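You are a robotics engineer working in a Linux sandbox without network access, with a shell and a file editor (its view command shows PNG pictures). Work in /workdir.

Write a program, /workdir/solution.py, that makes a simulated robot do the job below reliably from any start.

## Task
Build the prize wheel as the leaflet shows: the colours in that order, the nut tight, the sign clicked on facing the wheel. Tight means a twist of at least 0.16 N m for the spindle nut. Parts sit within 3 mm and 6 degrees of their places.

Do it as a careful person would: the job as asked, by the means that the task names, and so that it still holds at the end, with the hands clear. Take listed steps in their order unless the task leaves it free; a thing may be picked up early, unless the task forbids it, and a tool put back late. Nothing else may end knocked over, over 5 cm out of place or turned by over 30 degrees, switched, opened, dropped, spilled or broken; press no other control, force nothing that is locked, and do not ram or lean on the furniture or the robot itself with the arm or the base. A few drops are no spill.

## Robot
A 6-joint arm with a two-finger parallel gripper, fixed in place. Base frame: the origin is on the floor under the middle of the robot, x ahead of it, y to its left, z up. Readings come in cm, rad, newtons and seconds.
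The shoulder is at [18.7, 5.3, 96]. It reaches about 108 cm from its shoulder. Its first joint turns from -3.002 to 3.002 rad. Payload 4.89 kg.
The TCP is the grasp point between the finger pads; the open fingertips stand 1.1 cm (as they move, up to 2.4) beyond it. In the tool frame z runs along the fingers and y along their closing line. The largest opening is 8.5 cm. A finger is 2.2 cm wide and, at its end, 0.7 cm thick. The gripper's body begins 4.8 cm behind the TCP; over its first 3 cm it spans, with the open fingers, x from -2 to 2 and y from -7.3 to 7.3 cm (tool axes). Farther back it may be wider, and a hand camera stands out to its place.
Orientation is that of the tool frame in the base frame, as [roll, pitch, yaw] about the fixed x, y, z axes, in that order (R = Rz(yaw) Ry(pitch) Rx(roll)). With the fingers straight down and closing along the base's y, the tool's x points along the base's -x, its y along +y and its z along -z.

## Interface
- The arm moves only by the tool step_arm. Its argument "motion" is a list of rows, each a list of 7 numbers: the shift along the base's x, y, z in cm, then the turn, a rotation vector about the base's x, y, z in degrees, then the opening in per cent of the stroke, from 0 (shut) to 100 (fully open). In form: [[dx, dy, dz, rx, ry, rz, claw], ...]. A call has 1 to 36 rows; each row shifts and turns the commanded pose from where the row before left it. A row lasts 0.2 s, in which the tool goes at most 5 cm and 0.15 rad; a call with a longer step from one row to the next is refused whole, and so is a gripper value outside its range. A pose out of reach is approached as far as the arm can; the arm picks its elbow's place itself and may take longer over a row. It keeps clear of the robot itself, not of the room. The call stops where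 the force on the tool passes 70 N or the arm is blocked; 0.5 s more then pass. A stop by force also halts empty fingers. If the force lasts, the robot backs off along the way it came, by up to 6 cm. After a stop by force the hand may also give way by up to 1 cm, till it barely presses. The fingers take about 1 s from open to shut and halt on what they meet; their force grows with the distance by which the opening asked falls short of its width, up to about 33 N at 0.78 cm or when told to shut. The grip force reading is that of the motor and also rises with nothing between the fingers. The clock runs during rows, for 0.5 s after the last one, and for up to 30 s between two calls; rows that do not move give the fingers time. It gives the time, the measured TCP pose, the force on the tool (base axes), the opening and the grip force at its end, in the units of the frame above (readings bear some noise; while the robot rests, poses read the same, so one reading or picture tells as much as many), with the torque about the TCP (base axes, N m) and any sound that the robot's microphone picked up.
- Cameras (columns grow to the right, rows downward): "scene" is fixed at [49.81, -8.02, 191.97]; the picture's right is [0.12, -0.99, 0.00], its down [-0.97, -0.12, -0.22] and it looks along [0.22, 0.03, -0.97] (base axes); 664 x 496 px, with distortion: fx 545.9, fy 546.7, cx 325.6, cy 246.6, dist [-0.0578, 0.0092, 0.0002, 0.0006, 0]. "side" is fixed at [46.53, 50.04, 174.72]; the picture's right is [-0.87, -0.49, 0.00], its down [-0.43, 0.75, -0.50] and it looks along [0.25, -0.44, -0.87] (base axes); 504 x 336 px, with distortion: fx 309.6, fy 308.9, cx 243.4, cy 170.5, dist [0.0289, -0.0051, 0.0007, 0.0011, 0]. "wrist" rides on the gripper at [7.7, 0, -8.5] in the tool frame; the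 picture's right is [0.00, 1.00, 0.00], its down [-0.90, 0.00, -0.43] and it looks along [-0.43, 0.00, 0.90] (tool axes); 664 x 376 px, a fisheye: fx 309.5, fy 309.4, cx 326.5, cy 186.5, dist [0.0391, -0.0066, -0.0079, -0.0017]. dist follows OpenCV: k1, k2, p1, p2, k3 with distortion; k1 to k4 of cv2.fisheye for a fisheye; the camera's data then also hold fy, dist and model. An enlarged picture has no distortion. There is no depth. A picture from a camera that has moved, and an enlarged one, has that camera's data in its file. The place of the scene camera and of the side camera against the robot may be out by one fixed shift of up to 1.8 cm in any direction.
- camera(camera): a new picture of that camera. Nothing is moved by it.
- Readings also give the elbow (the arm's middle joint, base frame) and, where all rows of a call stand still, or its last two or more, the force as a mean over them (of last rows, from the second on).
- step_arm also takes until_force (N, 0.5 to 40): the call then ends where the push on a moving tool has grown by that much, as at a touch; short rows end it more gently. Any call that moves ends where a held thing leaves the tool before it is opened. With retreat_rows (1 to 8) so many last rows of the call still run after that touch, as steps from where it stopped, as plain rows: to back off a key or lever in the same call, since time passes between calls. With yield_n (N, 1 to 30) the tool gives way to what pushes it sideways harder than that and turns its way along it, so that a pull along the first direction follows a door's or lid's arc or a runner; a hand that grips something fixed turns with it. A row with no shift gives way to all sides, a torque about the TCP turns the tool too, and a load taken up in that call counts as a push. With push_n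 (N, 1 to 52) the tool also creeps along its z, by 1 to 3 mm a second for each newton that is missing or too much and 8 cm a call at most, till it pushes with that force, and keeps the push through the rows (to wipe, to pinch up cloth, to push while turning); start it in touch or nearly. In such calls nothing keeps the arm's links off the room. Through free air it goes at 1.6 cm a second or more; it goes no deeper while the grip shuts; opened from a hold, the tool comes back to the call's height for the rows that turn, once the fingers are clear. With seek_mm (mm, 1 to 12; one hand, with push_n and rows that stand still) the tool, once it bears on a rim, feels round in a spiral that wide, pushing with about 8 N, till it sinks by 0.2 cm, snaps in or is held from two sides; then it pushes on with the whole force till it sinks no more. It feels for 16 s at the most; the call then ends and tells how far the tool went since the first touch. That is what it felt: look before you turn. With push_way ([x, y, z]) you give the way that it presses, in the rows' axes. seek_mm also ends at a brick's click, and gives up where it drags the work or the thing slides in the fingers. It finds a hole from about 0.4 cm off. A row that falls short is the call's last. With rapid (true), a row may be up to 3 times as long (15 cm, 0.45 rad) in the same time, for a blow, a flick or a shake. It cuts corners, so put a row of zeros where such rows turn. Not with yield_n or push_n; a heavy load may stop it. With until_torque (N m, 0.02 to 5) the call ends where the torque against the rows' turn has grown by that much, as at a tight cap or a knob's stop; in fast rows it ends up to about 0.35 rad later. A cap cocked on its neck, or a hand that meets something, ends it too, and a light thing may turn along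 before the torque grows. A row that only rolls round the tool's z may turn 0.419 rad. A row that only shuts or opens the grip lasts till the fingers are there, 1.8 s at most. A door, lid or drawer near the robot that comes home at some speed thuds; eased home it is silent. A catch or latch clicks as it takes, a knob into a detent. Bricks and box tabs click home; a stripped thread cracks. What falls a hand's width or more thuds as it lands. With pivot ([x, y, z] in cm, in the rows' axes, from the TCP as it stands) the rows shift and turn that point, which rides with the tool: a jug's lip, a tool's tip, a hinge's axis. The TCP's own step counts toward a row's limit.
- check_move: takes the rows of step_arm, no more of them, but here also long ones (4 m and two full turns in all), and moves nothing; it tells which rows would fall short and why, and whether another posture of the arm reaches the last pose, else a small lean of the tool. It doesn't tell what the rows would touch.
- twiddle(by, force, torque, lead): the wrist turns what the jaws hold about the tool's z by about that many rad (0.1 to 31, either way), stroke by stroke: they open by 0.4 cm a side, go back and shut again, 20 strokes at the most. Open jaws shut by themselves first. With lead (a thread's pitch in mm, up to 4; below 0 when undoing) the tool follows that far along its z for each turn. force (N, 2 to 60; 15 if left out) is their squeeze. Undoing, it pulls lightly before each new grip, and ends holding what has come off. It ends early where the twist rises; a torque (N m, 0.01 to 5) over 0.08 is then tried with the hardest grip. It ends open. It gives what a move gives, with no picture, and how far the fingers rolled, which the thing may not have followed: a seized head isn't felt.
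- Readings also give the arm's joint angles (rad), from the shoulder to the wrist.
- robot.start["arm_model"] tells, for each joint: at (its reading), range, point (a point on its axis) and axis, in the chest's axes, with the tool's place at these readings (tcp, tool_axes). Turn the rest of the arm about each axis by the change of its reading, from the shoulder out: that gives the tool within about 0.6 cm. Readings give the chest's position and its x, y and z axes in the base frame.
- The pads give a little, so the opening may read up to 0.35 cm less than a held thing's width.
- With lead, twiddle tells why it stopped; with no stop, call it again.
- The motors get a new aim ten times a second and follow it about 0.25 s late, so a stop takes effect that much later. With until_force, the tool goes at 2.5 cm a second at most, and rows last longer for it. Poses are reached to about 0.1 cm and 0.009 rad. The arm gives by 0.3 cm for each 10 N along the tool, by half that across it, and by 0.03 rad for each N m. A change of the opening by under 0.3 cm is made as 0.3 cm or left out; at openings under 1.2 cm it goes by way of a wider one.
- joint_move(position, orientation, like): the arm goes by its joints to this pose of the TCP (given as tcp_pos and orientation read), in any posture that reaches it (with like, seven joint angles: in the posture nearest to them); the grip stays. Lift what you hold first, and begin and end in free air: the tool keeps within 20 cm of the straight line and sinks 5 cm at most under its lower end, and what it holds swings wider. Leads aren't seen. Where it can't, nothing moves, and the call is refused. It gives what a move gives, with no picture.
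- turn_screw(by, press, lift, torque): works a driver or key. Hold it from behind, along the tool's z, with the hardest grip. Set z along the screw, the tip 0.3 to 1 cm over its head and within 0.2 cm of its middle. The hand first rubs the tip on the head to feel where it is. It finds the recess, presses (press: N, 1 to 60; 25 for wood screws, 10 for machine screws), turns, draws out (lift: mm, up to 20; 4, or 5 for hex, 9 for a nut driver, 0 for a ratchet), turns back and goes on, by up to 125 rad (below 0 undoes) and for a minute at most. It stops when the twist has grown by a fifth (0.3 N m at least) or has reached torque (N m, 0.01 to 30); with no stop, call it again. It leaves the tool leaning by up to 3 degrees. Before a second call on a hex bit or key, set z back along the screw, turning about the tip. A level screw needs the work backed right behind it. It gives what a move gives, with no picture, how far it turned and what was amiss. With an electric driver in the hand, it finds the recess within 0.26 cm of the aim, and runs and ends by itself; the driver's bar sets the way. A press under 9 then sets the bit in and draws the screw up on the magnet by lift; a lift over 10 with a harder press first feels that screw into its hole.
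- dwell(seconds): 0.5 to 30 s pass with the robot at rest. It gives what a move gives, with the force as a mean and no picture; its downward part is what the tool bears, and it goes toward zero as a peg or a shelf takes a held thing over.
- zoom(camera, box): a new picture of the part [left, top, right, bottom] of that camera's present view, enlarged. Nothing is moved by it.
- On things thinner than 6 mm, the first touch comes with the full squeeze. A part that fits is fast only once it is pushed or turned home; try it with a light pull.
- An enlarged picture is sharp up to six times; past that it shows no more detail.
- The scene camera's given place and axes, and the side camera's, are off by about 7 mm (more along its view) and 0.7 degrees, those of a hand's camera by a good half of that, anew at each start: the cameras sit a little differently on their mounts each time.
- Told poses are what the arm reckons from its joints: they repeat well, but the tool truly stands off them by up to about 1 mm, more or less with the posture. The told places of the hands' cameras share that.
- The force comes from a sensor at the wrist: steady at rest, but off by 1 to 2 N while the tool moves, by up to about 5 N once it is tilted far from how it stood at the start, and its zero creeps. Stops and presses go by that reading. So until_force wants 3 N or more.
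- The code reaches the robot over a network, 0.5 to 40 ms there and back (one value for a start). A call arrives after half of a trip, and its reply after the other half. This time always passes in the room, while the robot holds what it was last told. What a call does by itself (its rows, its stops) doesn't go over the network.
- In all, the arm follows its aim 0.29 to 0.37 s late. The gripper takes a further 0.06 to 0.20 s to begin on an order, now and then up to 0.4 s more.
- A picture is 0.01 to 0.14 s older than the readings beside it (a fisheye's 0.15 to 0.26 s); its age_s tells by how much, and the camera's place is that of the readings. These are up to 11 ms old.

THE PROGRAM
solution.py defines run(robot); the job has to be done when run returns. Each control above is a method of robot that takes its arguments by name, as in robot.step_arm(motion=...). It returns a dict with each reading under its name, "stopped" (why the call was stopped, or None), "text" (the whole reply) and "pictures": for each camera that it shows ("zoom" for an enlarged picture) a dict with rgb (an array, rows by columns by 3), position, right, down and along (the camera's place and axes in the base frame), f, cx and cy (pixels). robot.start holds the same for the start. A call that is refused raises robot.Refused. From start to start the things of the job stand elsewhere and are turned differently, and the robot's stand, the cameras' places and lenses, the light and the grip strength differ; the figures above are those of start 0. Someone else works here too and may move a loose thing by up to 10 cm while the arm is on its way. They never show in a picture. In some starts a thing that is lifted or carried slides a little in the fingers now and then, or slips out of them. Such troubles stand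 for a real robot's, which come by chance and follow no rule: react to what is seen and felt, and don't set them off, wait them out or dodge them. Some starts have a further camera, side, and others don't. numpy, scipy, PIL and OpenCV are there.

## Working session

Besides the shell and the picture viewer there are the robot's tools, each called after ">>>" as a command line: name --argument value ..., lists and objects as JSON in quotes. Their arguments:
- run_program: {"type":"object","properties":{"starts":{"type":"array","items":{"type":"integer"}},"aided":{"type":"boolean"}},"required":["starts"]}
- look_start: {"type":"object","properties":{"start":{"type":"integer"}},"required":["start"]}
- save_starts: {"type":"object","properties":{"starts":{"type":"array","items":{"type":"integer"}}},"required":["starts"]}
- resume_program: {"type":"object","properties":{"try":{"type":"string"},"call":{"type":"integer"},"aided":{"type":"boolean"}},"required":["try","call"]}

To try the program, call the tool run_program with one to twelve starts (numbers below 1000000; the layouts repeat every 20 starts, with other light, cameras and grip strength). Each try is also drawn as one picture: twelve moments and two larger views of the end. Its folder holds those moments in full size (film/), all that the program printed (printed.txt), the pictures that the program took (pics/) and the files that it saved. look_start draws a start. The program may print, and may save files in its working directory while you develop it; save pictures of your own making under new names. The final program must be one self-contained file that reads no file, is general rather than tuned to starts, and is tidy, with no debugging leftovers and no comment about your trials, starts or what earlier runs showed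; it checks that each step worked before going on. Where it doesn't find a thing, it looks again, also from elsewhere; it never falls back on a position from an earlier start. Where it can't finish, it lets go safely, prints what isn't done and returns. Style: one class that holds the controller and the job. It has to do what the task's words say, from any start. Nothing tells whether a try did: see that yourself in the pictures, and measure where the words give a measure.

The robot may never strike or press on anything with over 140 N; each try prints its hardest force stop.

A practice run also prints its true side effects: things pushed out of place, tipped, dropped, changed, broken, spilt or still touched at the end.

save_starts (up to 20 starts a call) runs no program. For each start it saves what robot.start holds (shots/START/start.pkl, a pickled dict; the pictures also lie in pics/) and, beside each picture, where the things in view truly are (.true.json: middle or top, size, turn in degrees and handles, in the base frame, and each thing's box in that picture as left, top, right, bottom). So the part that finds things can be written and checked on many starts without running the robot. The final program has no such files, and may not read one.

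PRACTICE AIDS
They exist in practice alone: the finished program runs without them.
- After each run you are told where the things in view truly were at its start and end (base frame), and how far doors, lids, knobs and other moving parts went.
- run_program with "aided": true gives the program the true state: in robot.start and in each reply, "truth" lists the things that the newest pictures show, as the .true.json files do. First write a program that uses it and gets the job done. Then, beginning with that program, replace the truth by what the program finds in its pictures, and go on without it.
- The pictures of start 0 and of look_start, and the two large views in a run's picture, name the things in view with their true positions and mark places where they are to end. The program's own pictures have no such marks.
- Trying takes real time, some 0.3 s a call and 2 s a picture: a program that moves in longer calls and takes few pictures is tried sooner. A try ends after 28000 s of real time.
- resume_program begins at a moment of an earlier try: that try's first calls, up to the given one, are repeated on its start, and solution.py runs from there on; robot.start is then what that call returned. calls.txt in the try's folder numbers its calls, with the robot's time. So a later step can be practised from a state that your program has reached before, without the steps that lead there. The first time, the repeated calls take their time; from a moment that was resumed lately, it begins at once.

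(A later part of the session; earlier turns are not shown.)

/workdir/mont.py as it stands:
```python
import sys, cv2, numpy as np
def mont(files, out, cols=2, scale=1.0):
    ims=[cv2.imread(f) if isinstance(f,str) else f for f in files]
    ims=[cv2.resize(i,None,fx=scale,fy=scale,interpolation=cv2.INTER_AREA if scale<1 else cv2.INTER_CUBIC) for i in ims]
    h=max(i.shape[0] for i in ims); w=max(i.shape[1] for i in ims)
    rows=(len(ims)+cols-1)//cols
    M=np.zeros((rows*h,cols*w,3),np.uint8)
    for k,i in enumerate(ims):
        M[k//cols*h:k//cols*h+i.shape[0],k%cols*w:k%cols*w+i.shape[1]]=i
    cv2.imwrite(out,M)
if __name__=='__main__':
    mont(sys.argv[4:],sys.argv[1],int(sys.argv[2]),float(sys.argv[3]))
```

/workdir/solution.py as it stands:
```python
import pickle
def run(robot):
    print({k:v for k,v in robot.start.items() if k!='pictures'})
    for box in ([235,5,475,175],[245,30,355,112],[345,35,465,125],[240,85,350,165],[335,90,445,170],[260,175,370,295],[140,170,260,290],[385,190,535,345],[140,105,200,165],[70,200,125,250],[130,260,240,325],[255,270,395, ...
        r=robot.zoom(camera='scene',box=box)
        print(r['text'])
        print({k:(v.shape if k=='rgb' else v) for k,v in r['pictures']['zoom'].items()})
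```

View /workdir/v/a.png

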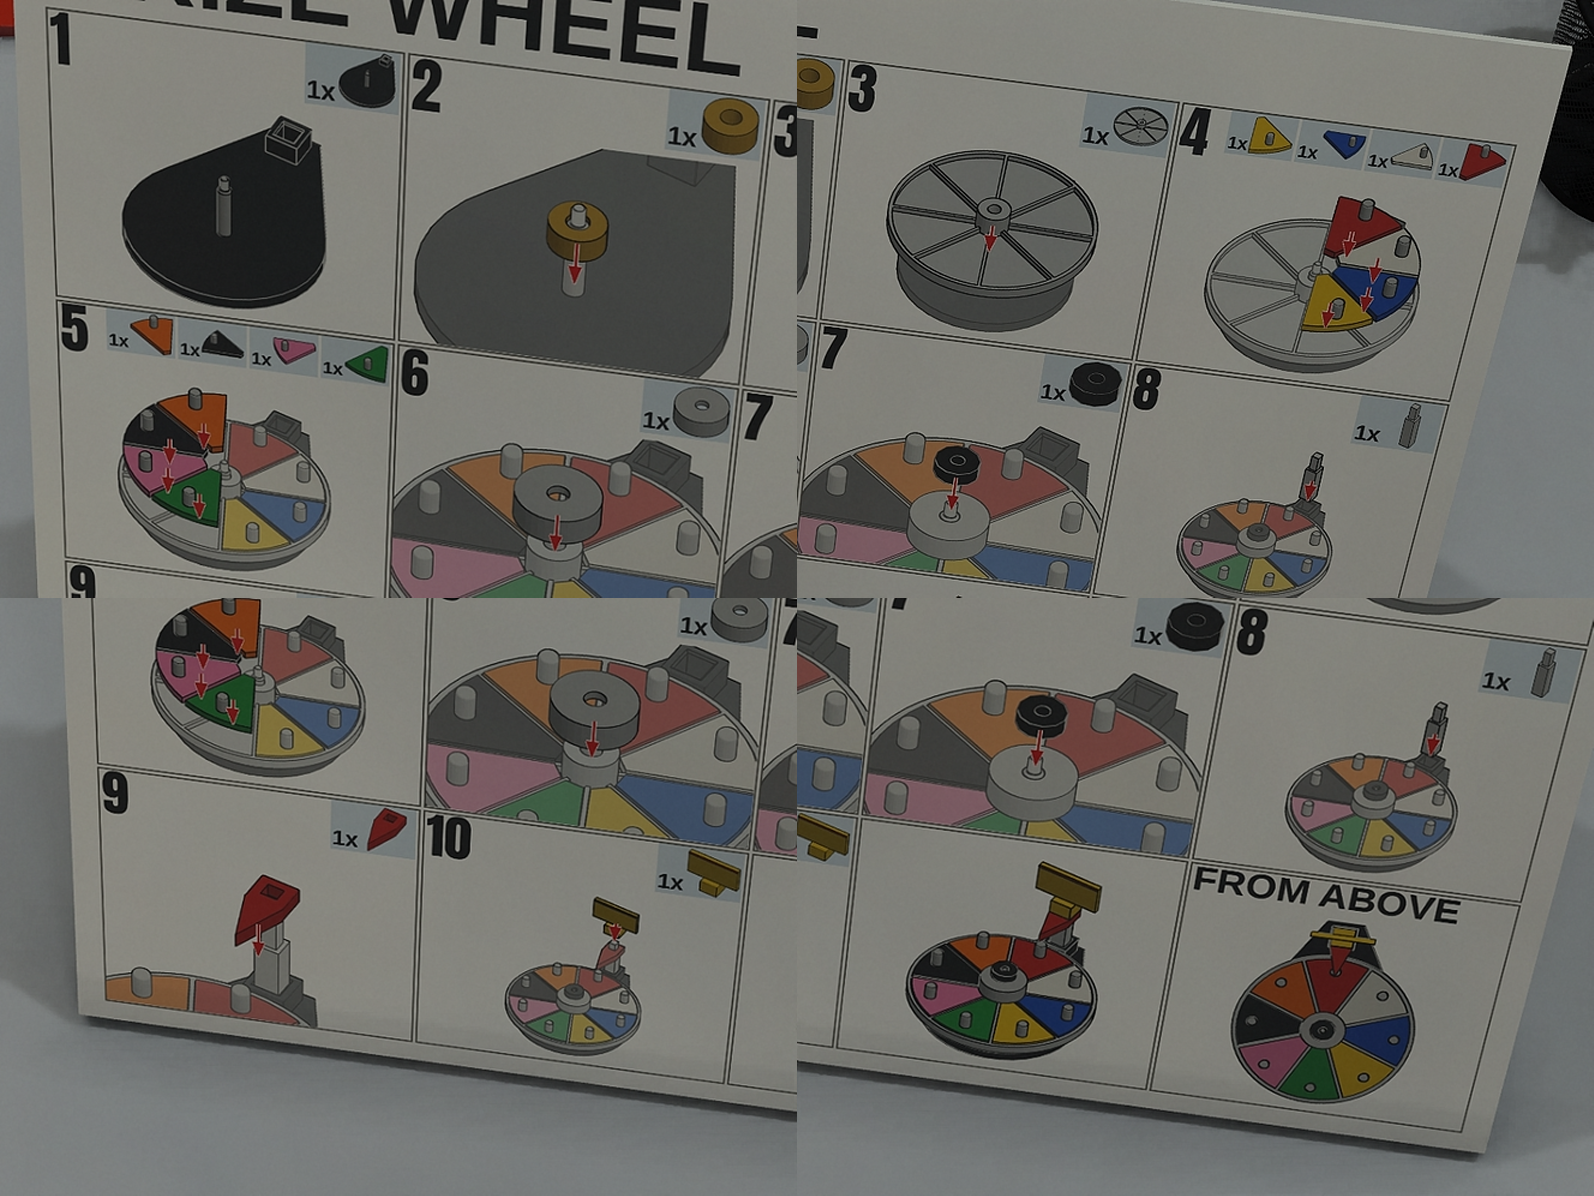

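View /workdir/v/b.png

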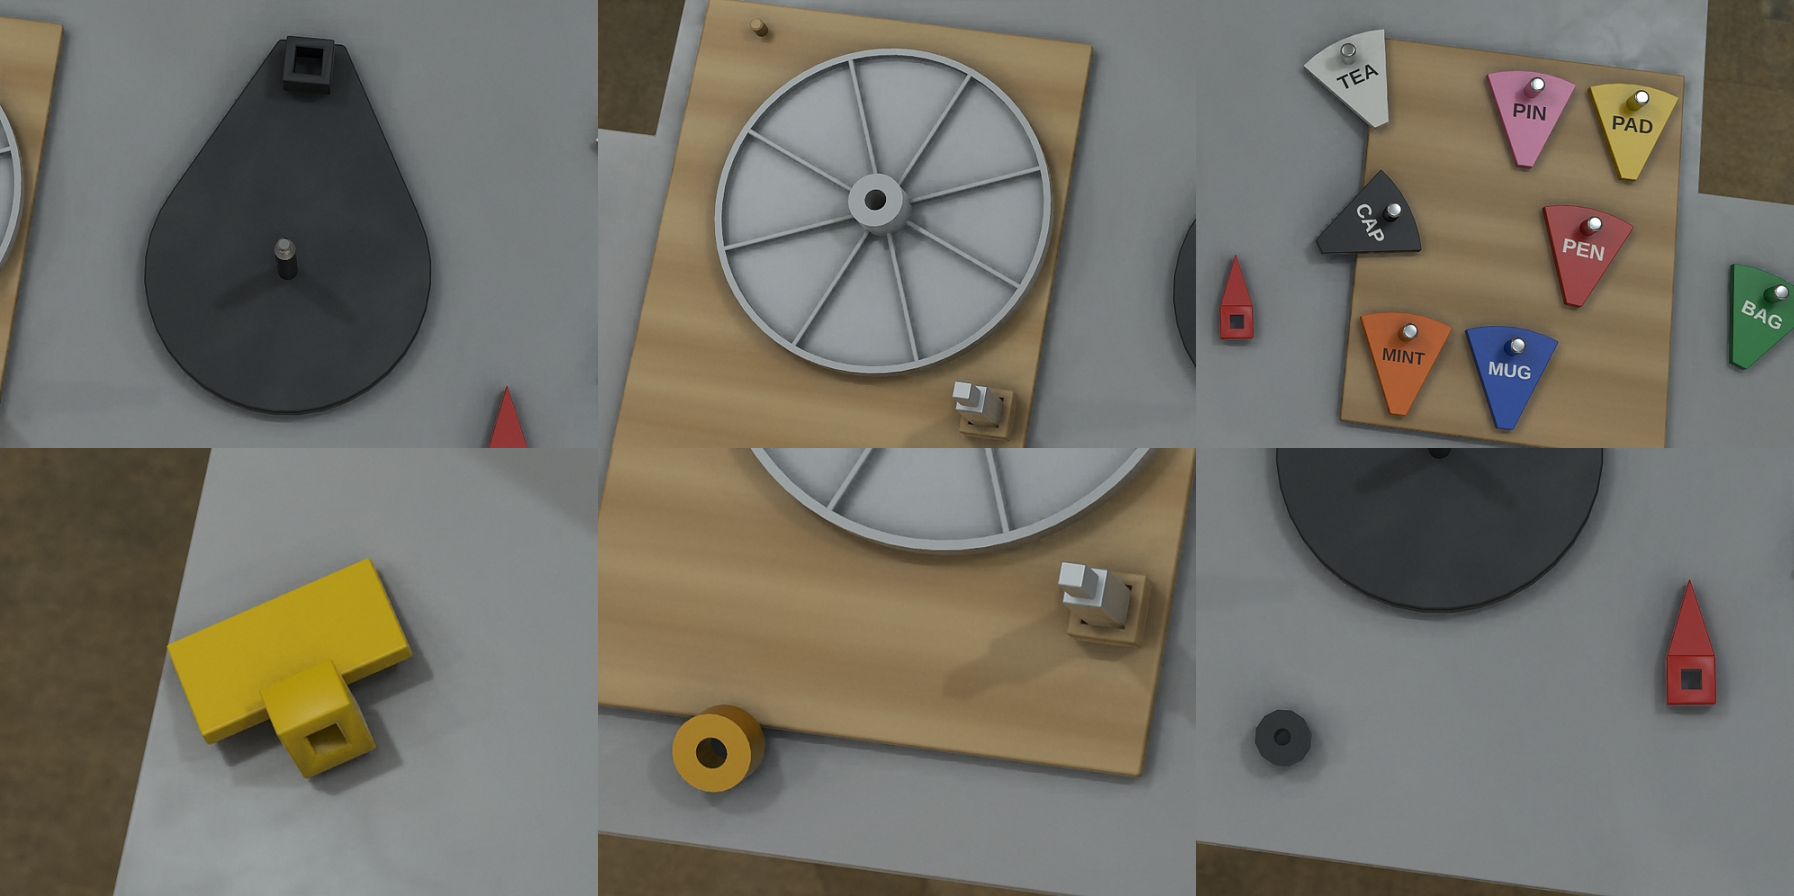

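```bash
cd /workdir; python3 mont.py v/a.png 3 1 shots/[0-5]/pics/000_scene.png;python3 mont.py v/b.png 3 1 shots/[6-9]/pics/000_scene.png shots/1[01]/pics/000_scene.png; python3 mont.py v/c.png 3 1 shots/1[2-9]/pics/000_scene.png; python3 - <<'E'
import json,pickle
import numpy as np
for s in range(20):
    st=pickle.load(open(f'shots/{s}/start.pkl','rb'))
    t=json.load(open(f'shots/{s}/pics/000_scene.true.json'))['things']
    print(s,st['tcp_pos'],st['chest position'],st['arm_model']['point'][1],st['pictures']['scene']['position'],list(st['pictures']), len(t))
    print('   ',' | '.join(f"{x['name'].replace('prize ','').replace('wheel ','').replace(' wedge','').split()[-1]} {x['centre'][0]:.0f},{x['centre'][1]:.0f},{x['centre'][2]:.1f} y{x['yaw']:.0f}"+(f" T{x['tilt']}" if x['tilt'] else '') for x in t))
E
```

```text
0 [36.45, -38.41, 108.68] [-0.0, -0.0, 95.98] [18.74, 5.3, 0.0] [ 49.81  -8.02 191.97] ['scene', 'wrist', 'side'] 16
    foot 80,-1,78.9 y-88 | collar 59,31,76.3 y-130 T21 | wheel 78,25,77.4 y-90 | red 75,-41,77.3 y-96 | white 86,-23,77.1 y-59 T10 | blue 65,-36,77.3 y-90 | yellow 85,-44,77.3 y-90 | green 72,-55,76.4 y-111 | pink 85,-36,77.3 y-90 | black 75,-24,77.3 y-148 | orange 65,-28,77.3 y-90 | cover 75,47,76.0 y43 | post 67,16,80.2 y-90 | arrow 69,-16,75.6 y98 | nut 61,4,75.7 y-71 | sign 99,35,76.0 y123 T103
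1 [38.77, 30.05, 105.05] [-0.0, 0.01, 96.0] [0.18, 12.51, 0.0] [ 35.51  -0.27 191.16] ['scene', 'wrist', 'side'] 16
    foot 66,0,78.9 y-91 | collar 62,51,75.8 y115 | wheel 63,27,77.4 y-86 | red 60,-31,77.3 y-90 | white 68,-14,76.4 y95 | blue 48,-25,77.3 y36 | yellow 84,-38,76.4 y142 | green 51,-48,76.4 y155 | pink 70,-31,77.3 y-90 | black 47,-9,76.4 y-99 | orange 45,6,76.4 y10 | cover 45,40,76.6 y166 T14 | post 53,18,80.2 y-86 | arrow 61,-39,76.5 y89 | nut 65,45,75.7 y106 | sign 76,42,76.2 y2 T90
2 [56.91, 10.36, 107.73] [-0.01, 0.01, 96.01] [6.83, 13.77, 0.0] [ 80.72  -6.26 189.37] ['scene', 'wrist', 'side'] 16
    foot 70,0,78.9 y-79 | collar 52,13,75.8 y0 | wheel 68,30,77.4 y-90 | red 63,-30,77.3 y-90 | white 75,-18,77.3 y-11 T15 | blue 51,-36,77.3 y93 | yellow 82,-40,76.7 y6 T10 | green 63,-38,77.3 y-90 | pink 73,-30,77.3 y-90 | black 50,-6,76.4 y-131 | orange 53,-19,77.3 y101 | cover 52,6,76.0 y17 | post 57,21,80.2 y-90 | arrow 63,-48,75.6 y79 | nut 62,52,75.7 y-46 | sign 79,40,78.9 y-90
3 [43.16, -0.84, 101.81] [-0.01, -0.0, 96.0] [11.26, 12.76, 0.0] [ 23.16 -15.42 225.49] ['scene', 'wrist', 'side'] 16
    foot 65,-4,78.9 y-94 | collar 44,12,75.8 y61 | wheel 63,25,77.4 y-90 | red 60,-36,77.3 y-90 | white 72,-21,76.8 y142 T12 | blue 45,-34,77.2 y20 T12 | yellow 78,-46,77.0 y-46 T9 | green 48,-47,77.3 y-25 | pink 70,-36,77.3 y-90 | black 59,-24,77.2 y77 T12 | orange 46,3,76.4 y-46 | cover 58,46,76.0 y-116 | post 52,16,80.2 y-90 | arrow 47,-8,75.6 y-108 | nut 50,43,75.7 y-93 | sign 80,30,76.0 y-19 T103
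4 [41.82, 23.89, 102.15] [-0.01, 0.01, 95.99] [2.29, 13.29, 0.0] [ 36.05 -37.55 183.26] ['scene', 'wrist', 'side'] 16
    foot 63,2,78.9 y1 | collar 46,10,75.8 y-87 | wheel 58,30,77.4 y-90 | red 55,-34,77.3 y-82 | white 68,-17,77.1 y179 T11 | blue 41,-12,76.4 y49 | yellow 65,-39,77.3 y-87 | green 44,-52,76.4 y-84 | pink 65,-31,77.3 y-87 | black 54,-24,77.3 y-87 | orange 42,-26,77.3 y-2 | cover 43,42,76.9 y-55 | post 47,21,80.2 y-90 | arrow 44,-38,76.5 y-120 | nut 50,-6,75.7 y10 | sign 66,44,76.3 y-179 T127
5 [60.29, 4.56, 108.47] [0.01, -0.01, 96.01] [8.26, 13.61, 0.0] [ 93.52 -21.13 189.28] ['scene', 'wrist', 'side'] 16
    foot 71,-5,78.9 y-177 | collar 56,51,75.8 y-156 | wheel 68,30,77.4 y-90 | red 65,-35,77.3 y-96 | white 75,-23,77.3 y-90 | blue 55,-31,77.3 y-90 | yellow 99,-27,76.4 y79 | green 64,-51,76.4 y34 | pink 88,-26,76.4 y-5 | black 55,-6,76.4 y159 | orange 55,-23,77.3 y-90 | cover 51,31,76.9 y-178 | post 57,21,80.2 y-90 | arrow 56,-39,76.5 y-90 | nut 49,24,75.9 y165 T16 | sign 80,14,76.0 y164 T103
6 [41.0, -47.5, 102.02] [-0.0, 0.01, 96.01] [18.68, 5.45, 0.0] [ 45.09 -10.01 189.69] ['scene', 'wrist', 'side'] 16
    foot 81,-1,78.9 y-161 | collar 59,4,75.8 y-120 | wheel 78,25,77.4 y-90 | red 75,-36,77.3 y-90 | white 89,-21,76.4 y91 | blue 75,-20,76.4 y-92 | yellow 85,-44,77.3 y-90 | green 75,-44,77.3 y-90 | pink 86,-34,77.3 y-56 | black 61,-25,77.3 y-162 | orange 70,-55,76.4 y-173 | cover 74,44,76.0 y126 | post 67,16,80.2 y-90 | arrow 66,-44,76.5 y-90 | nut 58,21,75.7 y-65 | sign 95,32,76.0 y-133 T103
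7 [58.94, -12.05, 101.85] [-0.0, 0.0, 96.0] [12.29, 12.28, 0.0] [ 42.52   4.06 189.64] ['scene', 'wrist', 'side'] 16
    foot 72,-11,78.9 y-111 | collar 54,28,75.8 y134 | wheel 73,15,77.4 y-90 | red 72,-45,77.3 y-93 | white 83,-32,77.0 y-179 T9 | blue 62,-50,77.3 y-179 | yellow 82,-53,77.3 y-93 | green 72,-57,77.3 y-70 | pink 82,-46,77.3 y-93 | black 73,-32,77.1 y162 T11 | orange 58,-30,77.0 y42 T10 | cover 70,37,76.0 y70 | post 62,6,80.2 y-90 | arrow 68,-66,75.6 y-118 | nut 54,7,75.7 y-23 | sign 88,21,76.2 y-131 T90
8 [29.61, -52.98, 110.23] [0.0, 0.01, 96.01] [19.56, 2.55, 0.0] [ 22.69 -18.63 185.19] ['scene', 'wrist', 'side'] 16
    foot 70,-14,78.9 y-20 | collar 63,35,75.8 y27 | wheel 68,15,77.4 y-90 | red 63,-52,77.3 y-13 | white 75,-34,77.3 y164 | blue 53,-64,76.4 y-32 | yellow 75,-55,77.3 y-94 | green 53,-38,77.3 y-104 | pink 73,-46,77.3 y-89 | black 63,-38,77.3 y-89 | orange 51,-18,76.4 y-111 | cover 52,0,76.0 y155 | post 57,6,80.2 y-90 | arrow 52,-56,76.5 y82 | nut 49,-7,75.7 y141 | sign 87,22,76.0 y-117 T103
9 [60.72, 7.33, 110.51] [0.01, -0.01, 96.0] [7.54, 13.71, 0.0] [ 96.13  -9.02 184.05] ['scene', 'wrist', 'side'] 16
    foot 70,3,78.9 y99 | collar 49,10,75.8 y0 | wheel 68,34,77.4 y-89 | red 64,-26,77.3 y-87 | white 74,-18,77.3 y-87 | blue 54,-27,77.3 y-87 | yellow 75,-34,77.3 y-87 | green 65,-37,77.3 y80 | pink 99,-26,76.4 y174 | black 50,0,76.4 y-111 | orange 54,-43,76.4 y-133 | cover 49,37,76.5 y125 T12 | post 57,26,80.2 y-89 | arrow 49,-34,76.3 y78 T12 | nut 49,30,75.7 y-97 | sign 84,46,76.2 y52 T108
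10 [52.86, -25.34, 103.27] [-0.0, 0.03, 95.99] [15.41, 10.1, 0.0] [ 34.69 -23.26 187.5 ] ['scene', 'wrist', 'side'] 16
    foot 66,-4,78.9 y-89 | collar 60,46,75.8 y166 | wheel 63,25,77.4 y-90 | red 60,-36,77.3 y-90 | white 90,-36,76.4 y108 | blue 50,-36,77.3 y-90 | yellow 70,-44,77.3 y-90 | green 60,-44,77.3 y-90 | pink 70,-36,77.3 y-90 | black 47,1,76.4 y-108 | orange 47,-16,76.4 y62 | cover 46,12,76.5 y-15 T12 | post 52,16,80.2 y-90 | arrow 60,-55,75.6 y62 | nut 61,41,75.7 y178 | sign 81,36,76.0 y49 T103
11 [41.45, -27.48, 108.32] [0.02, 0.02, 95.99] [17.33, 7.88, 0.0] [ 83.5    1.37 193.01] ['scene', 'wrist', 'side'] 16
    foot 76,-3,78.9 y-160 | collar 70,48,75.8 y-143 | wheel 73,25,77.4 y-90 | red 70,-36,77.3 y-90 | white 84,-24,77.3 y-145 | blue 60,-36,77.3 y-90 | yellow 81,-47,77.3 y71 | green 68,-56,76.4 y83 | pink 79,-34,77.3 y-2 | black 71,-24,77.3 y-94 | orange 56,-25,77.3 y-75 | cover 54,16,76.7 y61 T17 | post 61,16,80.2 y-90 | arrow 57,-56,75.6 y145 | nut 60,3,75.7 y-74 | sign 93,33,76.0 y-156 T103
12 [55.93, -3.57, 107.71] [0.0, 0.0, 95.98] [10.63, 13.0, 0.0] [ 74.92  -3.2  225.72] ['scene', 'wrist', 'side'] 16
    foot 59,-7,78.9 y-83 | collar 41,3,75.8 y-5 | wheel 58,18,77.4 y-90 | red 54,-41,77.3 y-91 | white 69,-32,77.3 y171 | blue 39,-39,77.3 y-53 | yellow 64,-49,77.3 y-91 | green 44,-60,76.4 y81 | pink 64,-41,77.3 y-91 | black 55,-31,77.3 y-20 | orange 40,-22,76.4 y92 | cover 56,40,76.0 y-130 | post 46,10,80.2 y-90 | arrow 51,-20,75.6 y84 | nut 42,13,76.6 y47 | sign 68,28,78.9 y-90
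13 [60.81, -3.95, 107.73] [0.0, 0.0, 96.0] [10.32, 13.11, 0.0] [ 92.32 -15.68 188.14] ['scene', 'wrist', 'side'] 16
    foot 73,7,78.9 y-107 | collar 57,51,75.8 y158 | wheel 73,35,77.4 y-90 | red 70,-26,77.3 y-90 | white 80,-18,77.3 y-90 | blue 72,-35,77.3 y-79 | yellow 82,-10,76.4 y-88 | green 64,-47,76.4 y-27 | pink 84,-29,77.3 y103 | black 70,-18,77.3 y-90 | orange 57,-12,76.8 y125 T13 | cover 55,15,76.0 y4 | post 62,26,80.2 y-90 | arrow 55,-31,76.5 y-57 | nut 54,34,76.3 y-96 T90 | sign 90,43,76.0 y-3 T103
14 [55.49, -7.94, 107.62] [-0.0, 0.01, 95.99] [11.75, 12.55, 0.0] [ 43.26 -18.76 182.64] ['scene', 'wrist', 'side'] 16
    foot 75,8,78.9 y47 | collar 64,52,75.8 y157 | wheel 73,35,77.4 y-90 | red 71,-26,77.3 y-87 | white 84,-12,77.0 y165 T10 | blue 61,-27,77.3 y-87 | yellow 81,-36,77.3 y72 | green 71,-34,77.3 y-87 | pink 83,-23,77.3 y2 | black 72,-12,77.0 y74 T9 | orange 53,-11,76.4 y-21 | cover 54,29,76.6 y-34 T14 | post 62,26,80.2 y-90 | arrow 58,-38,76.5 y47 | nut 57,5,75.7 y125 | sign 94,37,76.0 y165 T103
15 [36.23, 31.01, 108.05] [-0.0, -0.02, 96.0] [-0.42, 12.22, 0.0] [ 39.17   1.67 190.93] ['scene', 'wrist', 'side'] 16
    foot 70,-0,78.9 y-85 | collar 66,13,75.8 y-98 | wheel 65,29,77.4 y-90 | red 65,-31,77.3 y-90 | white 89,-40,76.4 y-163 | blue 56,-51,76.4 y-84 | yellow 75,-39,77.3 y-90 | green 65,-39,77.3 y-90 | pink 75,-31,77.3 y-90 | black 64,-17,76.9 y-139 T11 | orange 51,-23,77.3 y-145 | cover 62,50,76.0 y42 | post 54,21,80.2 y-90 | arrow 58,-36,76.5 y-15 | nut 51,6,75.7 y-13 | sign 86,39,76.0 y-78 T103
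16 [49.58, 22.32, 107.55] [0.0, -0.01, 96.0] [3.31, 13.54, 0.0] [ 45.76 -12.99 183.97] ['scene', 'wrist', 'side'] 16
    foot 77,-2,78.9 y-60 | collar 58,26,75.8 y160 | wheel 78,30,77.4 y-90 | red 75,-31,77.3 y-90 | white 85,-23,77.3 y-90 | blue 65,-31,77.3 y-90 | yellow 100,-34,76.4 y175 | green 77,-43,77.3 y17 | pink 86,-39,77.3 y-2 | black 75,-23,77.3 y-90 | orange 64,-22,77.3 y-72 | cover 70,45,76.5 y68 T12 | post 67,21,80.2 y-90 | arrow 62,-46,75.9 y-44 T20 | nut 58,33,75.7 y-9 | sign 96,37,76.0 y-68 T103
17 [55.64, 32.85, 109.75] [0.01, -0.0, 96.0] [1.17, 12.93, 0.0] [ 30.57 -23.99 186.89] ['scene', 'wrist', 'side'] 16
    foot 62,-10,78.9 y-62 | collar 60,34,75.8 y-58 | wheel 63,15,77.4 y-90 | red 62,-46,77.3 y-90 | white 73,-30,76.4 y-10 | blue 47,-58,77.5 y176 T18 | yellow 78,-56,77.1 y-8 T11 | green 65,-58,77.3 y-116 | pink 72,-43,77.3 y-173 | black 55,-29,76.4 y-1 | orange 51,-43,77.3 y29 | cover 54,32,76.0 y-97 | post 52,6,80.2 y-90 | arrow 42,-19,75.6 y-71 | nut 42,13,75.7 y-134 | sign 80,26,76.0 y163 T103
18 [55.97, -3.11, 106.1] [-0.02, 0.0, 95.98] [10.51, 13.04, 0.0] [ 71.55  16.   188.43] ['scene', 'wrist', 'side'] 16
    foot 64,-6,78.9 y-90 | collar 50,6,75.8 y93 | wheel 63,25,77.4 y-90 | red 58,-32,77.3 y153 | white 75,-26,77.5 y-92 T19 | blue 48,-22,76.9 y-167 T8 | yellow 86,-31,76.4 y56 | green 60,-44,77.3 y-90 | pink 70,-36,77.3 y-90 | black 47,-46,77.3 y-141 | orange 46,-10,76.4 y-121 | cover 65,8,76.0 y-70 | post 52,16,80.2 y-90 | arrow 59,-51,75.6 y-103 | nut 44,-1,75.7 y71 | sign 83,36,76.0 y33 T103
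19 [54.2, 14.32, 104.02] [-0.01, 0.0, 95.99] [5.73, 13.8, 0.0] [ 93.27 -14.07 187.86] ['scene', 'wrist', 'side'] 16
    foot 76,-8,78.9 y149 | collar 55,26,76.7 y116 | wheel 72,23,77.4 y-88 | red 70,-36,77.3 y-90 | white 80,-28,77.3 y-90 | blue 57,-15,76.4 y-169 | yellow 80,-44,77.3 y-90 | green 70,-28,77.3 y89 | pink 80,-36,77.3 y-90 | black 60,-44,77.3 y-178 | orange 55,-30,77.2 y-180 T15 | cover 65,39,76.5 y35 T11 | post 61,15,80.2 y-88 | arrow 70,-58,75.6 y49 | nut 59,5,75.7 y-29 | sign 92,33,76.0 y101 T103
```

View /workdir/v/a.png

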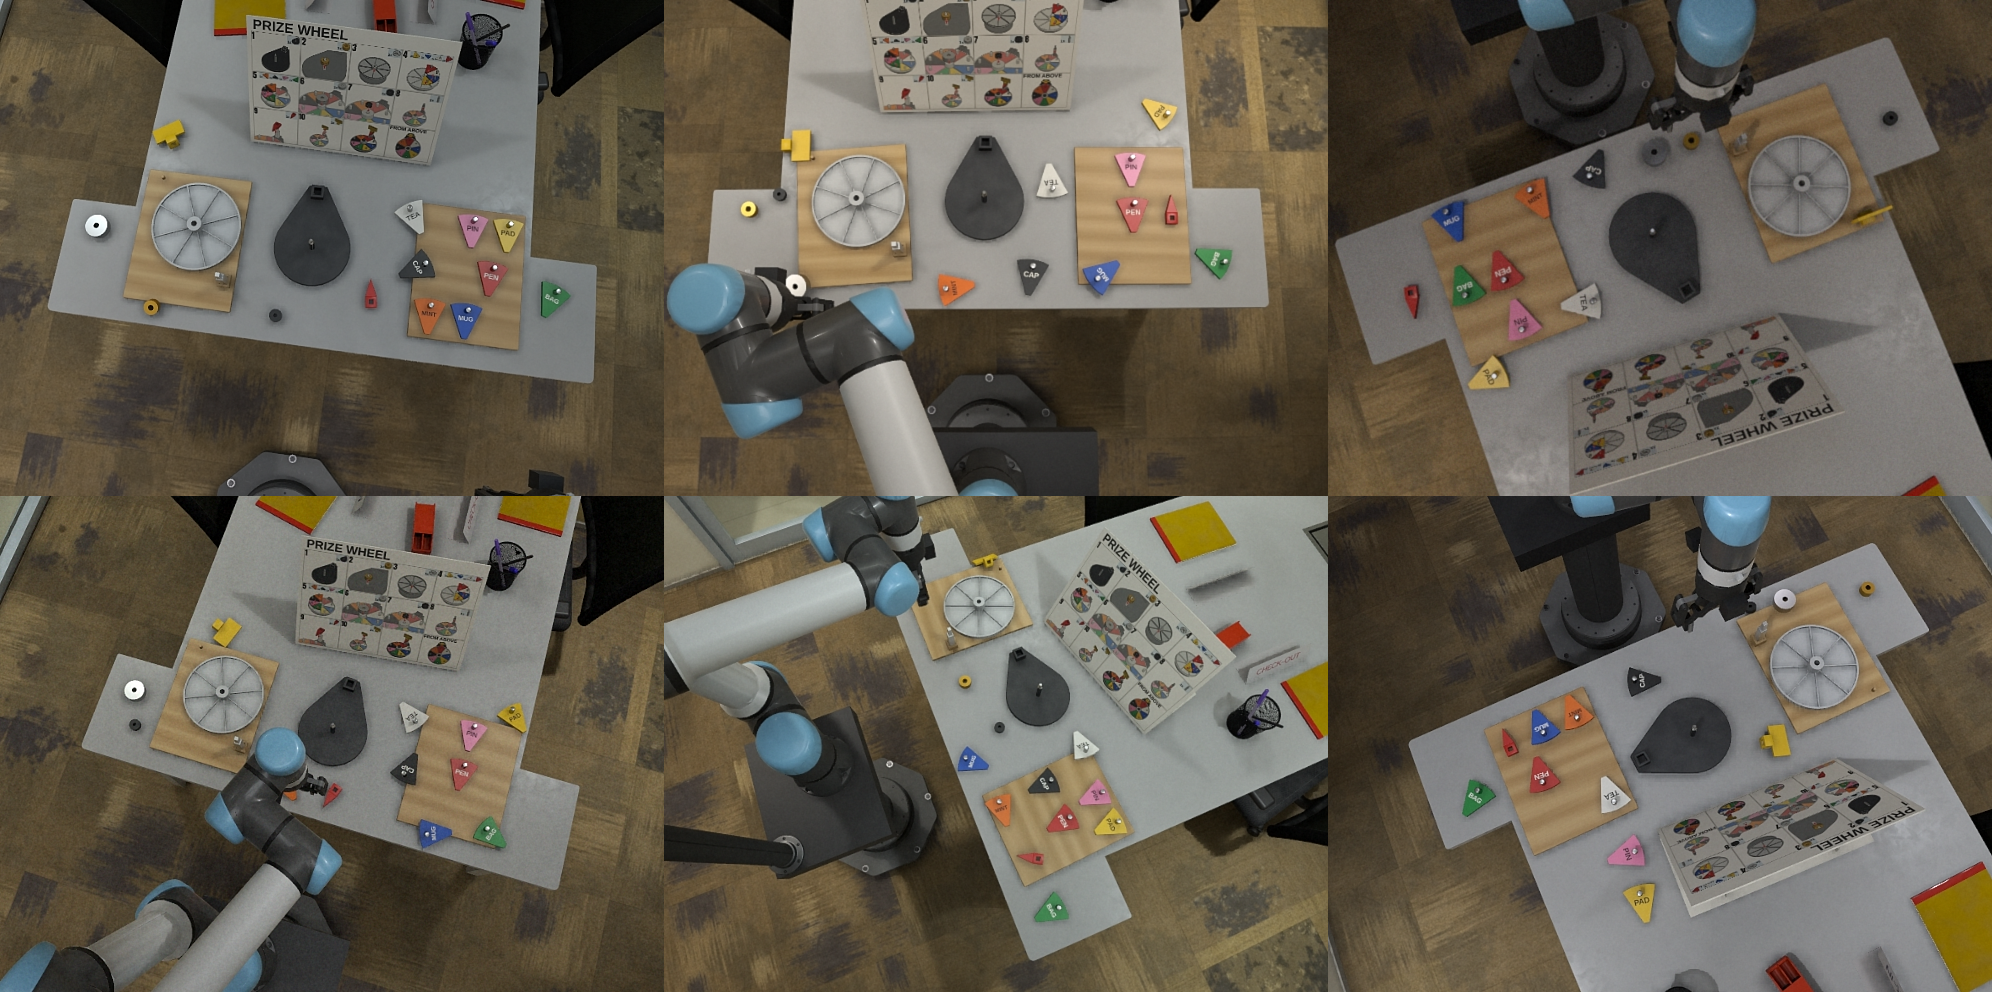

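View /workdir/v/b.png

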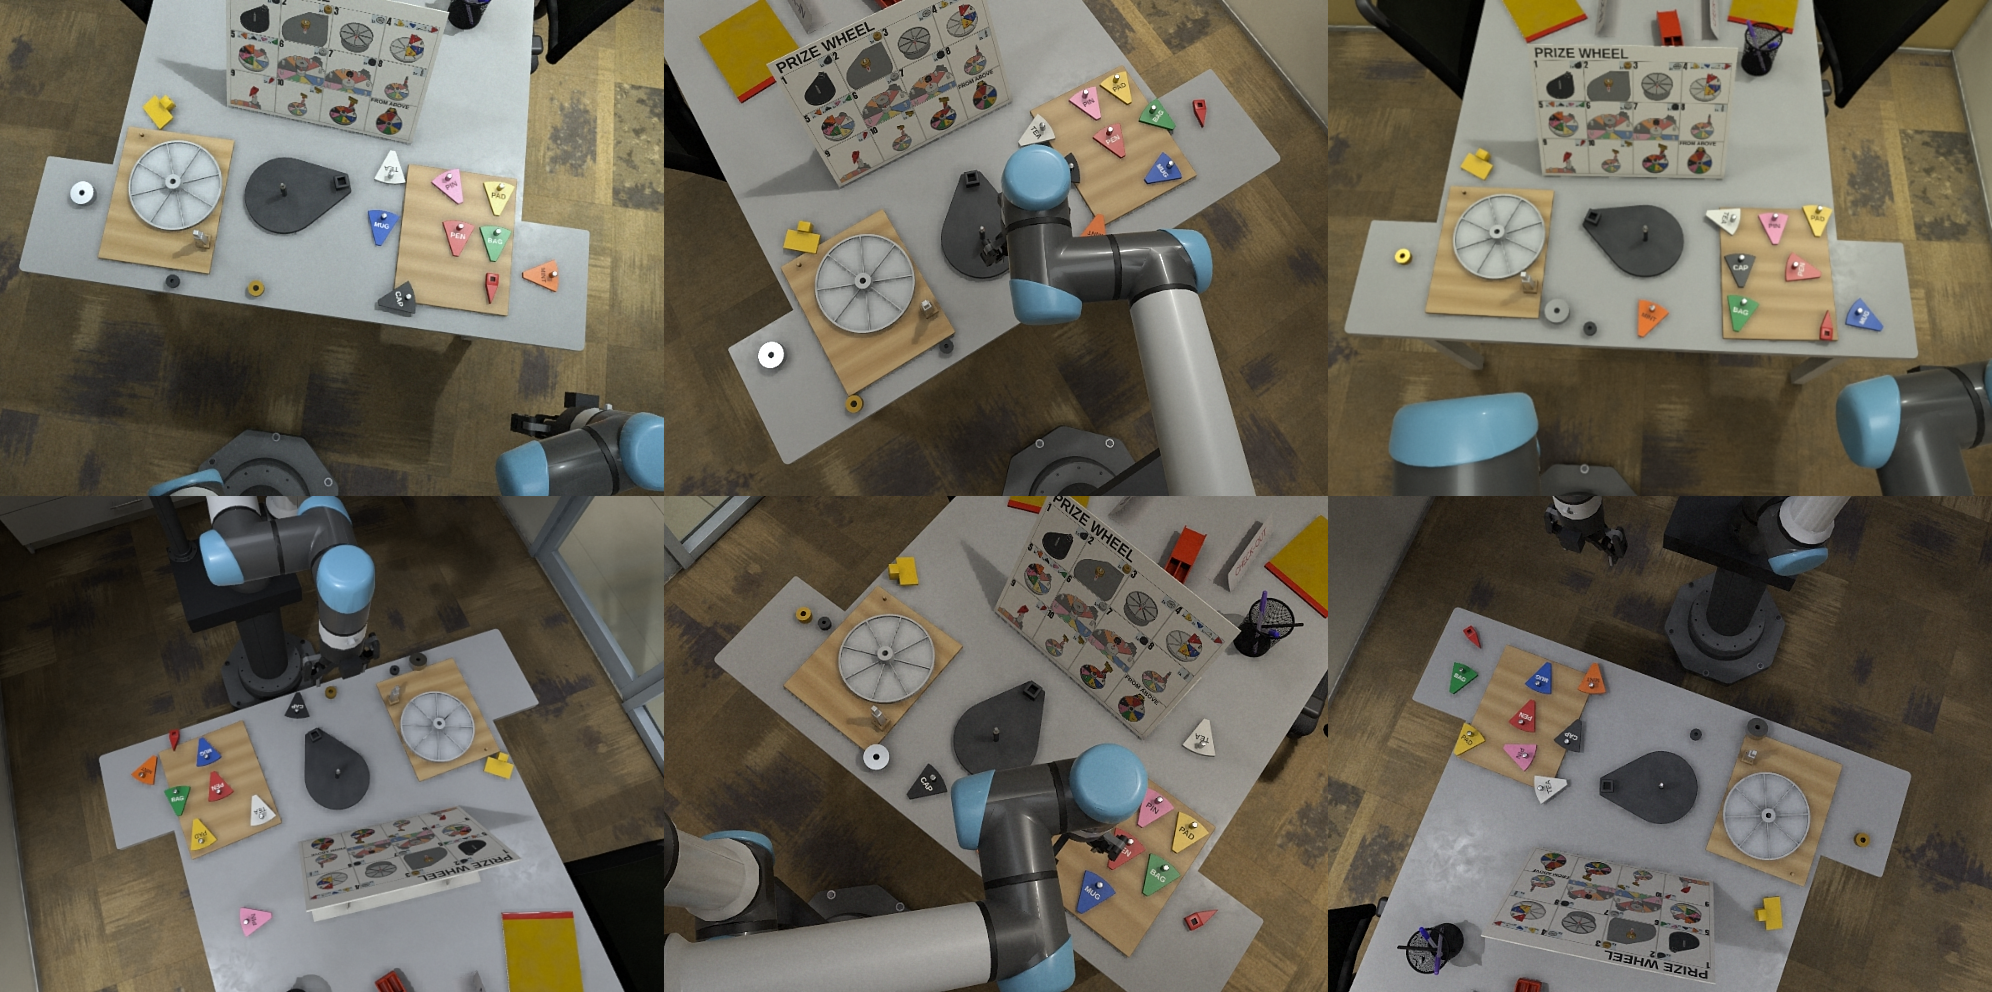

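View /workdir/v/c.png

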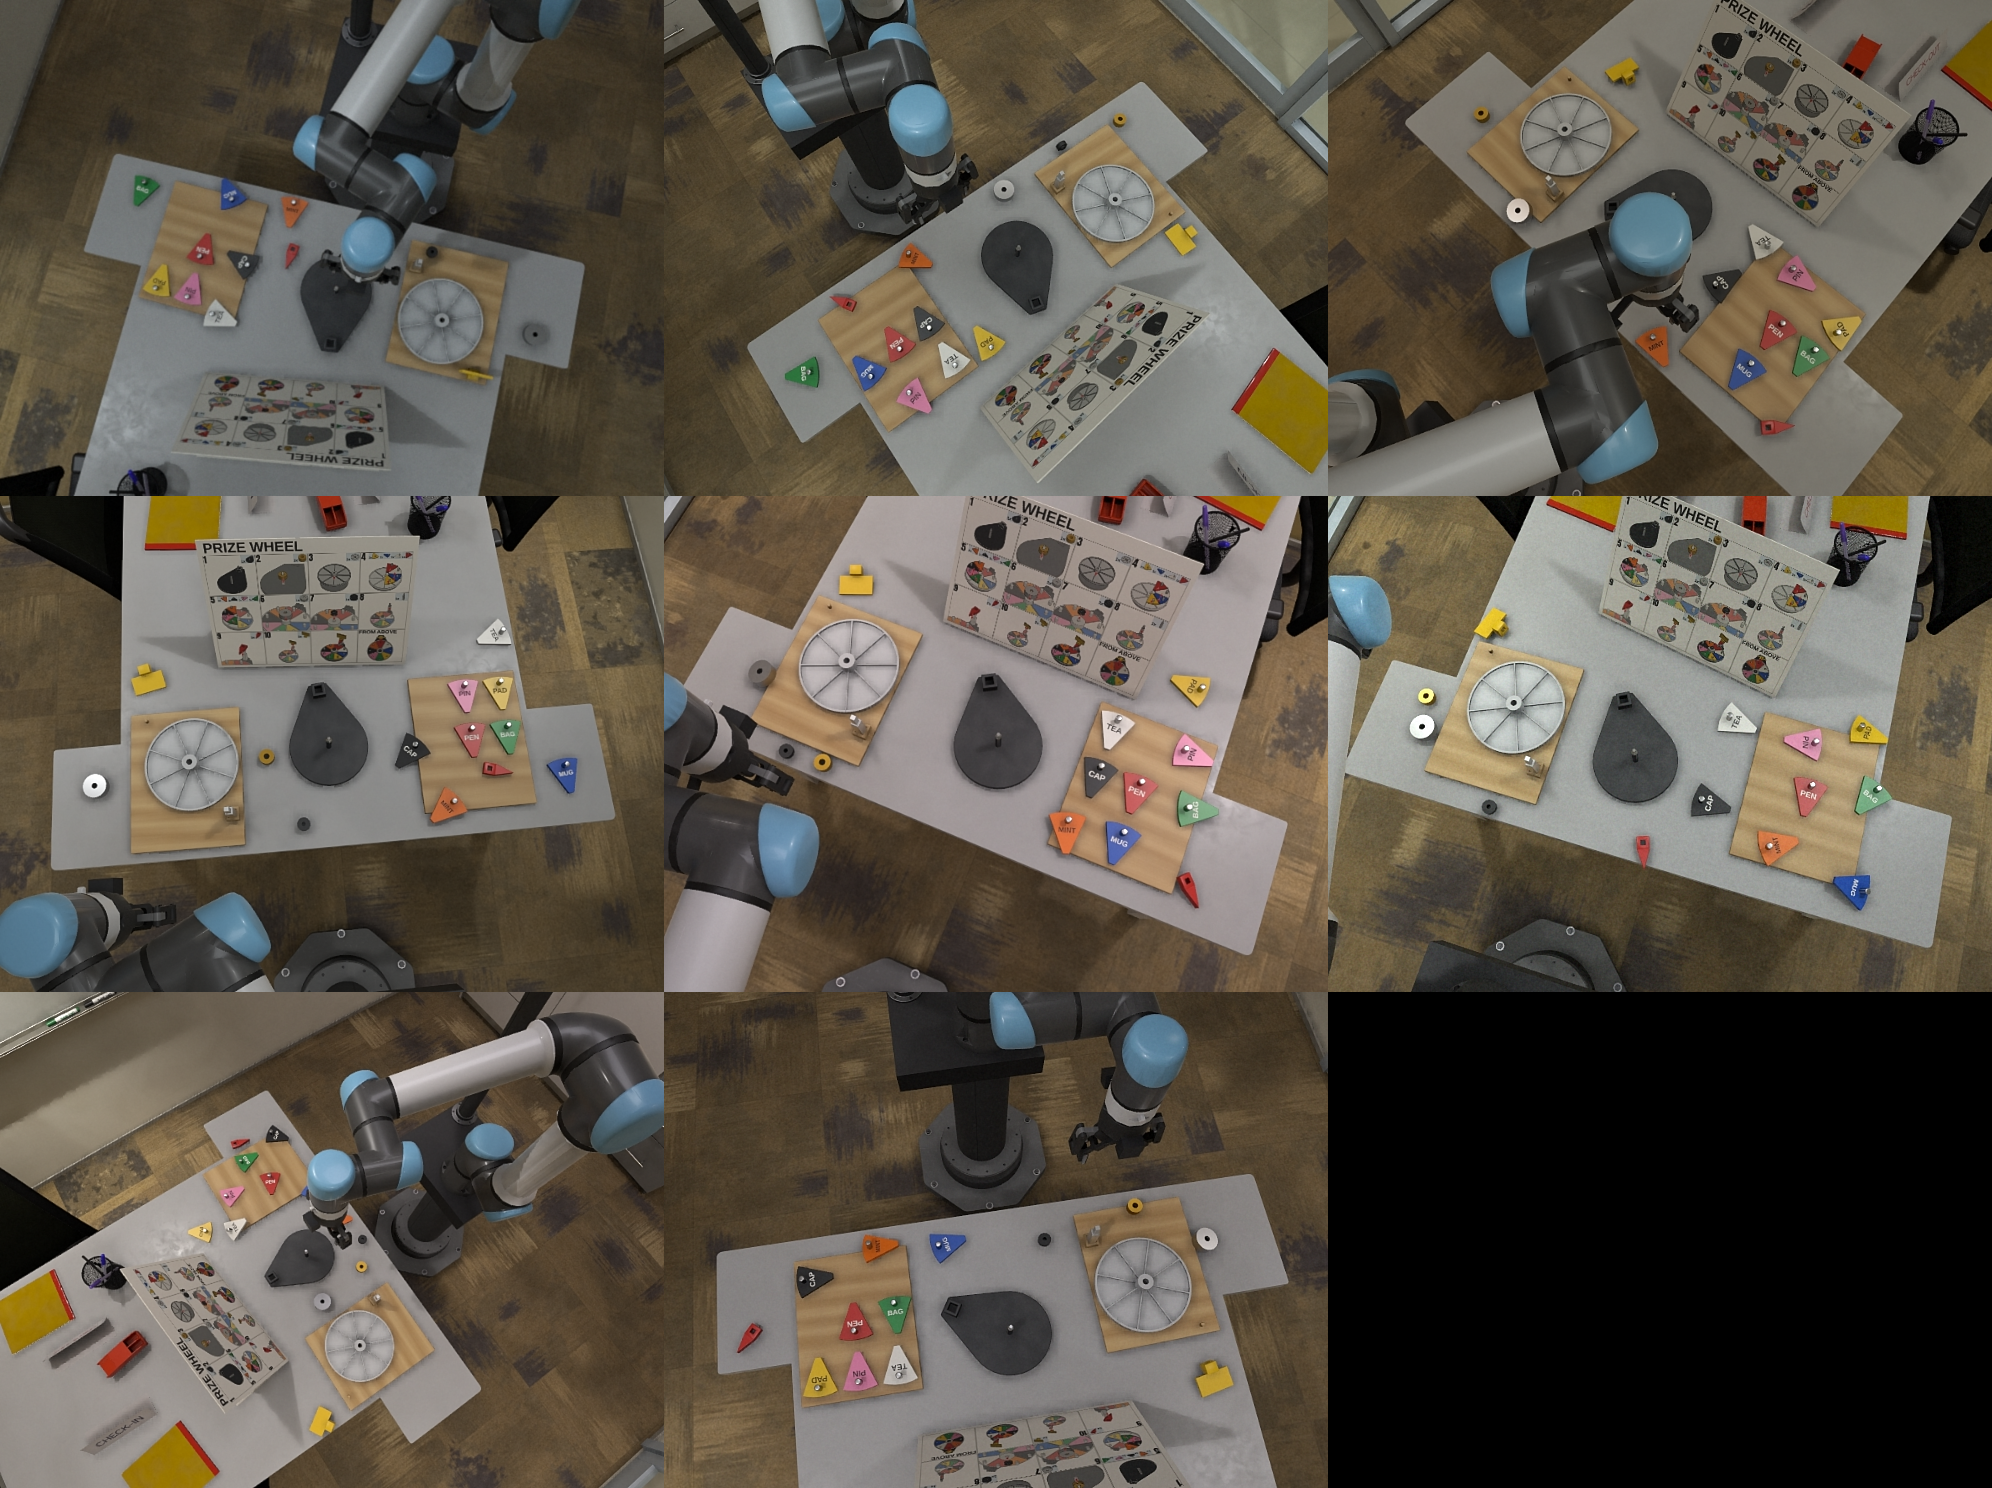

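```bash
cd /workdir
cat > base.py <<'E'
import numpy as np, pickle, time, cv2
from scipy.spatial.transform import Rotation as Rot
def pose(r):
    T=np.eye(4); T[:3,:3]=Rot.from_euler('xyz',r['orientation']).as_matrix(); T[:3,3]=r['tcp_pos']; return T
def mk(p,yaw=0,pitch=0,roll=0):
    T=np.eye(4); T[:3,:3]=(Rot.from_euler('z',yaw,degrees=True)*Rot.from_euler('y',-pitch,degrees=True)*Rot.from_euler('x',roll,degrees=True)).as_matrix()@np.diag([-1,1,-1]); T[:3,3]=p; return T
class B:
    def __init__(s,robot):
        s.r=robot; s.last=robot.start; s.claw=100; s.log=[]
        s.truth={t['name']:t for t in robot.start.get('truth',[])}
    def upd(s,r):
        if 'tcp_pos' in r: s.last=r
        for t in r.get('truth',[]): s.truth[t['name']]=t
        return r
    def move(s,T,claw=None,step=4.5,**kw):
        if claw is not None: s.claw=claw
        A=pose(s.last); d=T[:3,3]-A[:3,3]; w=Rot.from_matrix(T[:3,:3]@A[:3,:3].T).as_rotvec()
        n=int(max(1,np.ceil(np.linalg.norm(d)/step),np.ceil(np.linalg.norm(w)/0.14)))
        rows=[[*map(float,d/n),*map(float,np.degrees(w/n)),s.claw]]*n
        while rows:
            r=s.upd(s.r.step_arm(motion=rows[:36],**kw)); rows=rows[36:]
            if r['stopped']: print('STOP',r['stopped']); break
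        return r
    def grip(s,c):
        s.claw=c
        return s.upd(s.r.step_arm(motion=[[0,0,0,0,0,0,c]]))
    def shot(s,tag,cam='wrist',box=None):
        r=s.r.camera(camera=cam) if box is None else s.r.zoom(camera=cam,box=box)
        s.upd(r)
        p=dict(r['pictures'][cam if box is None else 'zoom'])
        p['tag']=tag; p['T']=pose(s.last); p['truth']=dict(s.truth); p['gap']=s.last['finger_gap']; p['q']=s.last['joint angles']
        s.log.append(p); return p
    def save(s):
        pickle.dump(s.log,open('log.pkl','wb'))
E
cat base.py > solution.py; cat >> solution.py <<'E'
def run(robot):
    b=B(robot)
    t=time.time()
    r=b.move(mk([60,-10,95])); print(time.time()-t, r['text'], list(r), list(r.get('pictures',{})))
    t=time.time(); r=b.move(mk([72,-1.4,90])); print(time.time()-t, r['tcp_pos'],r['orientation'])
    t=time.time(); r=robot.camera(camera='wrist'); print(time.time()-t, r['text'], list(r), {k:v for k,v in r['pictures']['wrist'].items() if k!='rgb'})
    t=time.time(); r=robot.zoom(camera='wrist',box=[220,100,440,265]); print(time.time()-t, r['text'], {k:(v if k!='rgb' else v.shape) for k,v in r['pictures']['zoom'].items()})
    t=time.time(); r=robot.zoom(camera='wrist',box=[20,20,240,265]); print(time.time()-t, r['text'], {k:(v if k!='rgb' else v.shape) for k,v in r['pictures']['zoom'].items()})
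    t=time.time(); r=robot.zoom(camera='wrist',box=[0,0,664,376]); print(time.time()-t, r['text'], {k:(v if k!='rgb' else v.shape) for k,v in r['pictures']['zoom'].items()})
    t=time.time(); r=robot.dwell(seconds=0.5); print(time.time()-t, r['text'])
    t=time.time(); r=robot.check_move(motion=[[30,30,-10,0,0,0,100]]); print(time.time()-t, r)
    t=time.time(); r=robot.check_move(motion=[[3,3,-1,0,0,0,100]]); print(time.time()-t, r)
    b.move(mk([62,-5,85]))
    for c in (100,80,60,40,25,12,0):
        b.move(mk([62,-5,79]))
        r=b.grip(c); g=r['finger_gap']
        r=b.move(mk([62,-5,75]),step=0.2,until_force=4)
        print(c,g,r['tcp_pos'],r['ft_force'],r['finger_force'],r['clock'])
    print(r['text'])
    b.move(mk([62,-5,85])); b.shot('shut')
    b.save()
E
```

```text
(no output)
```

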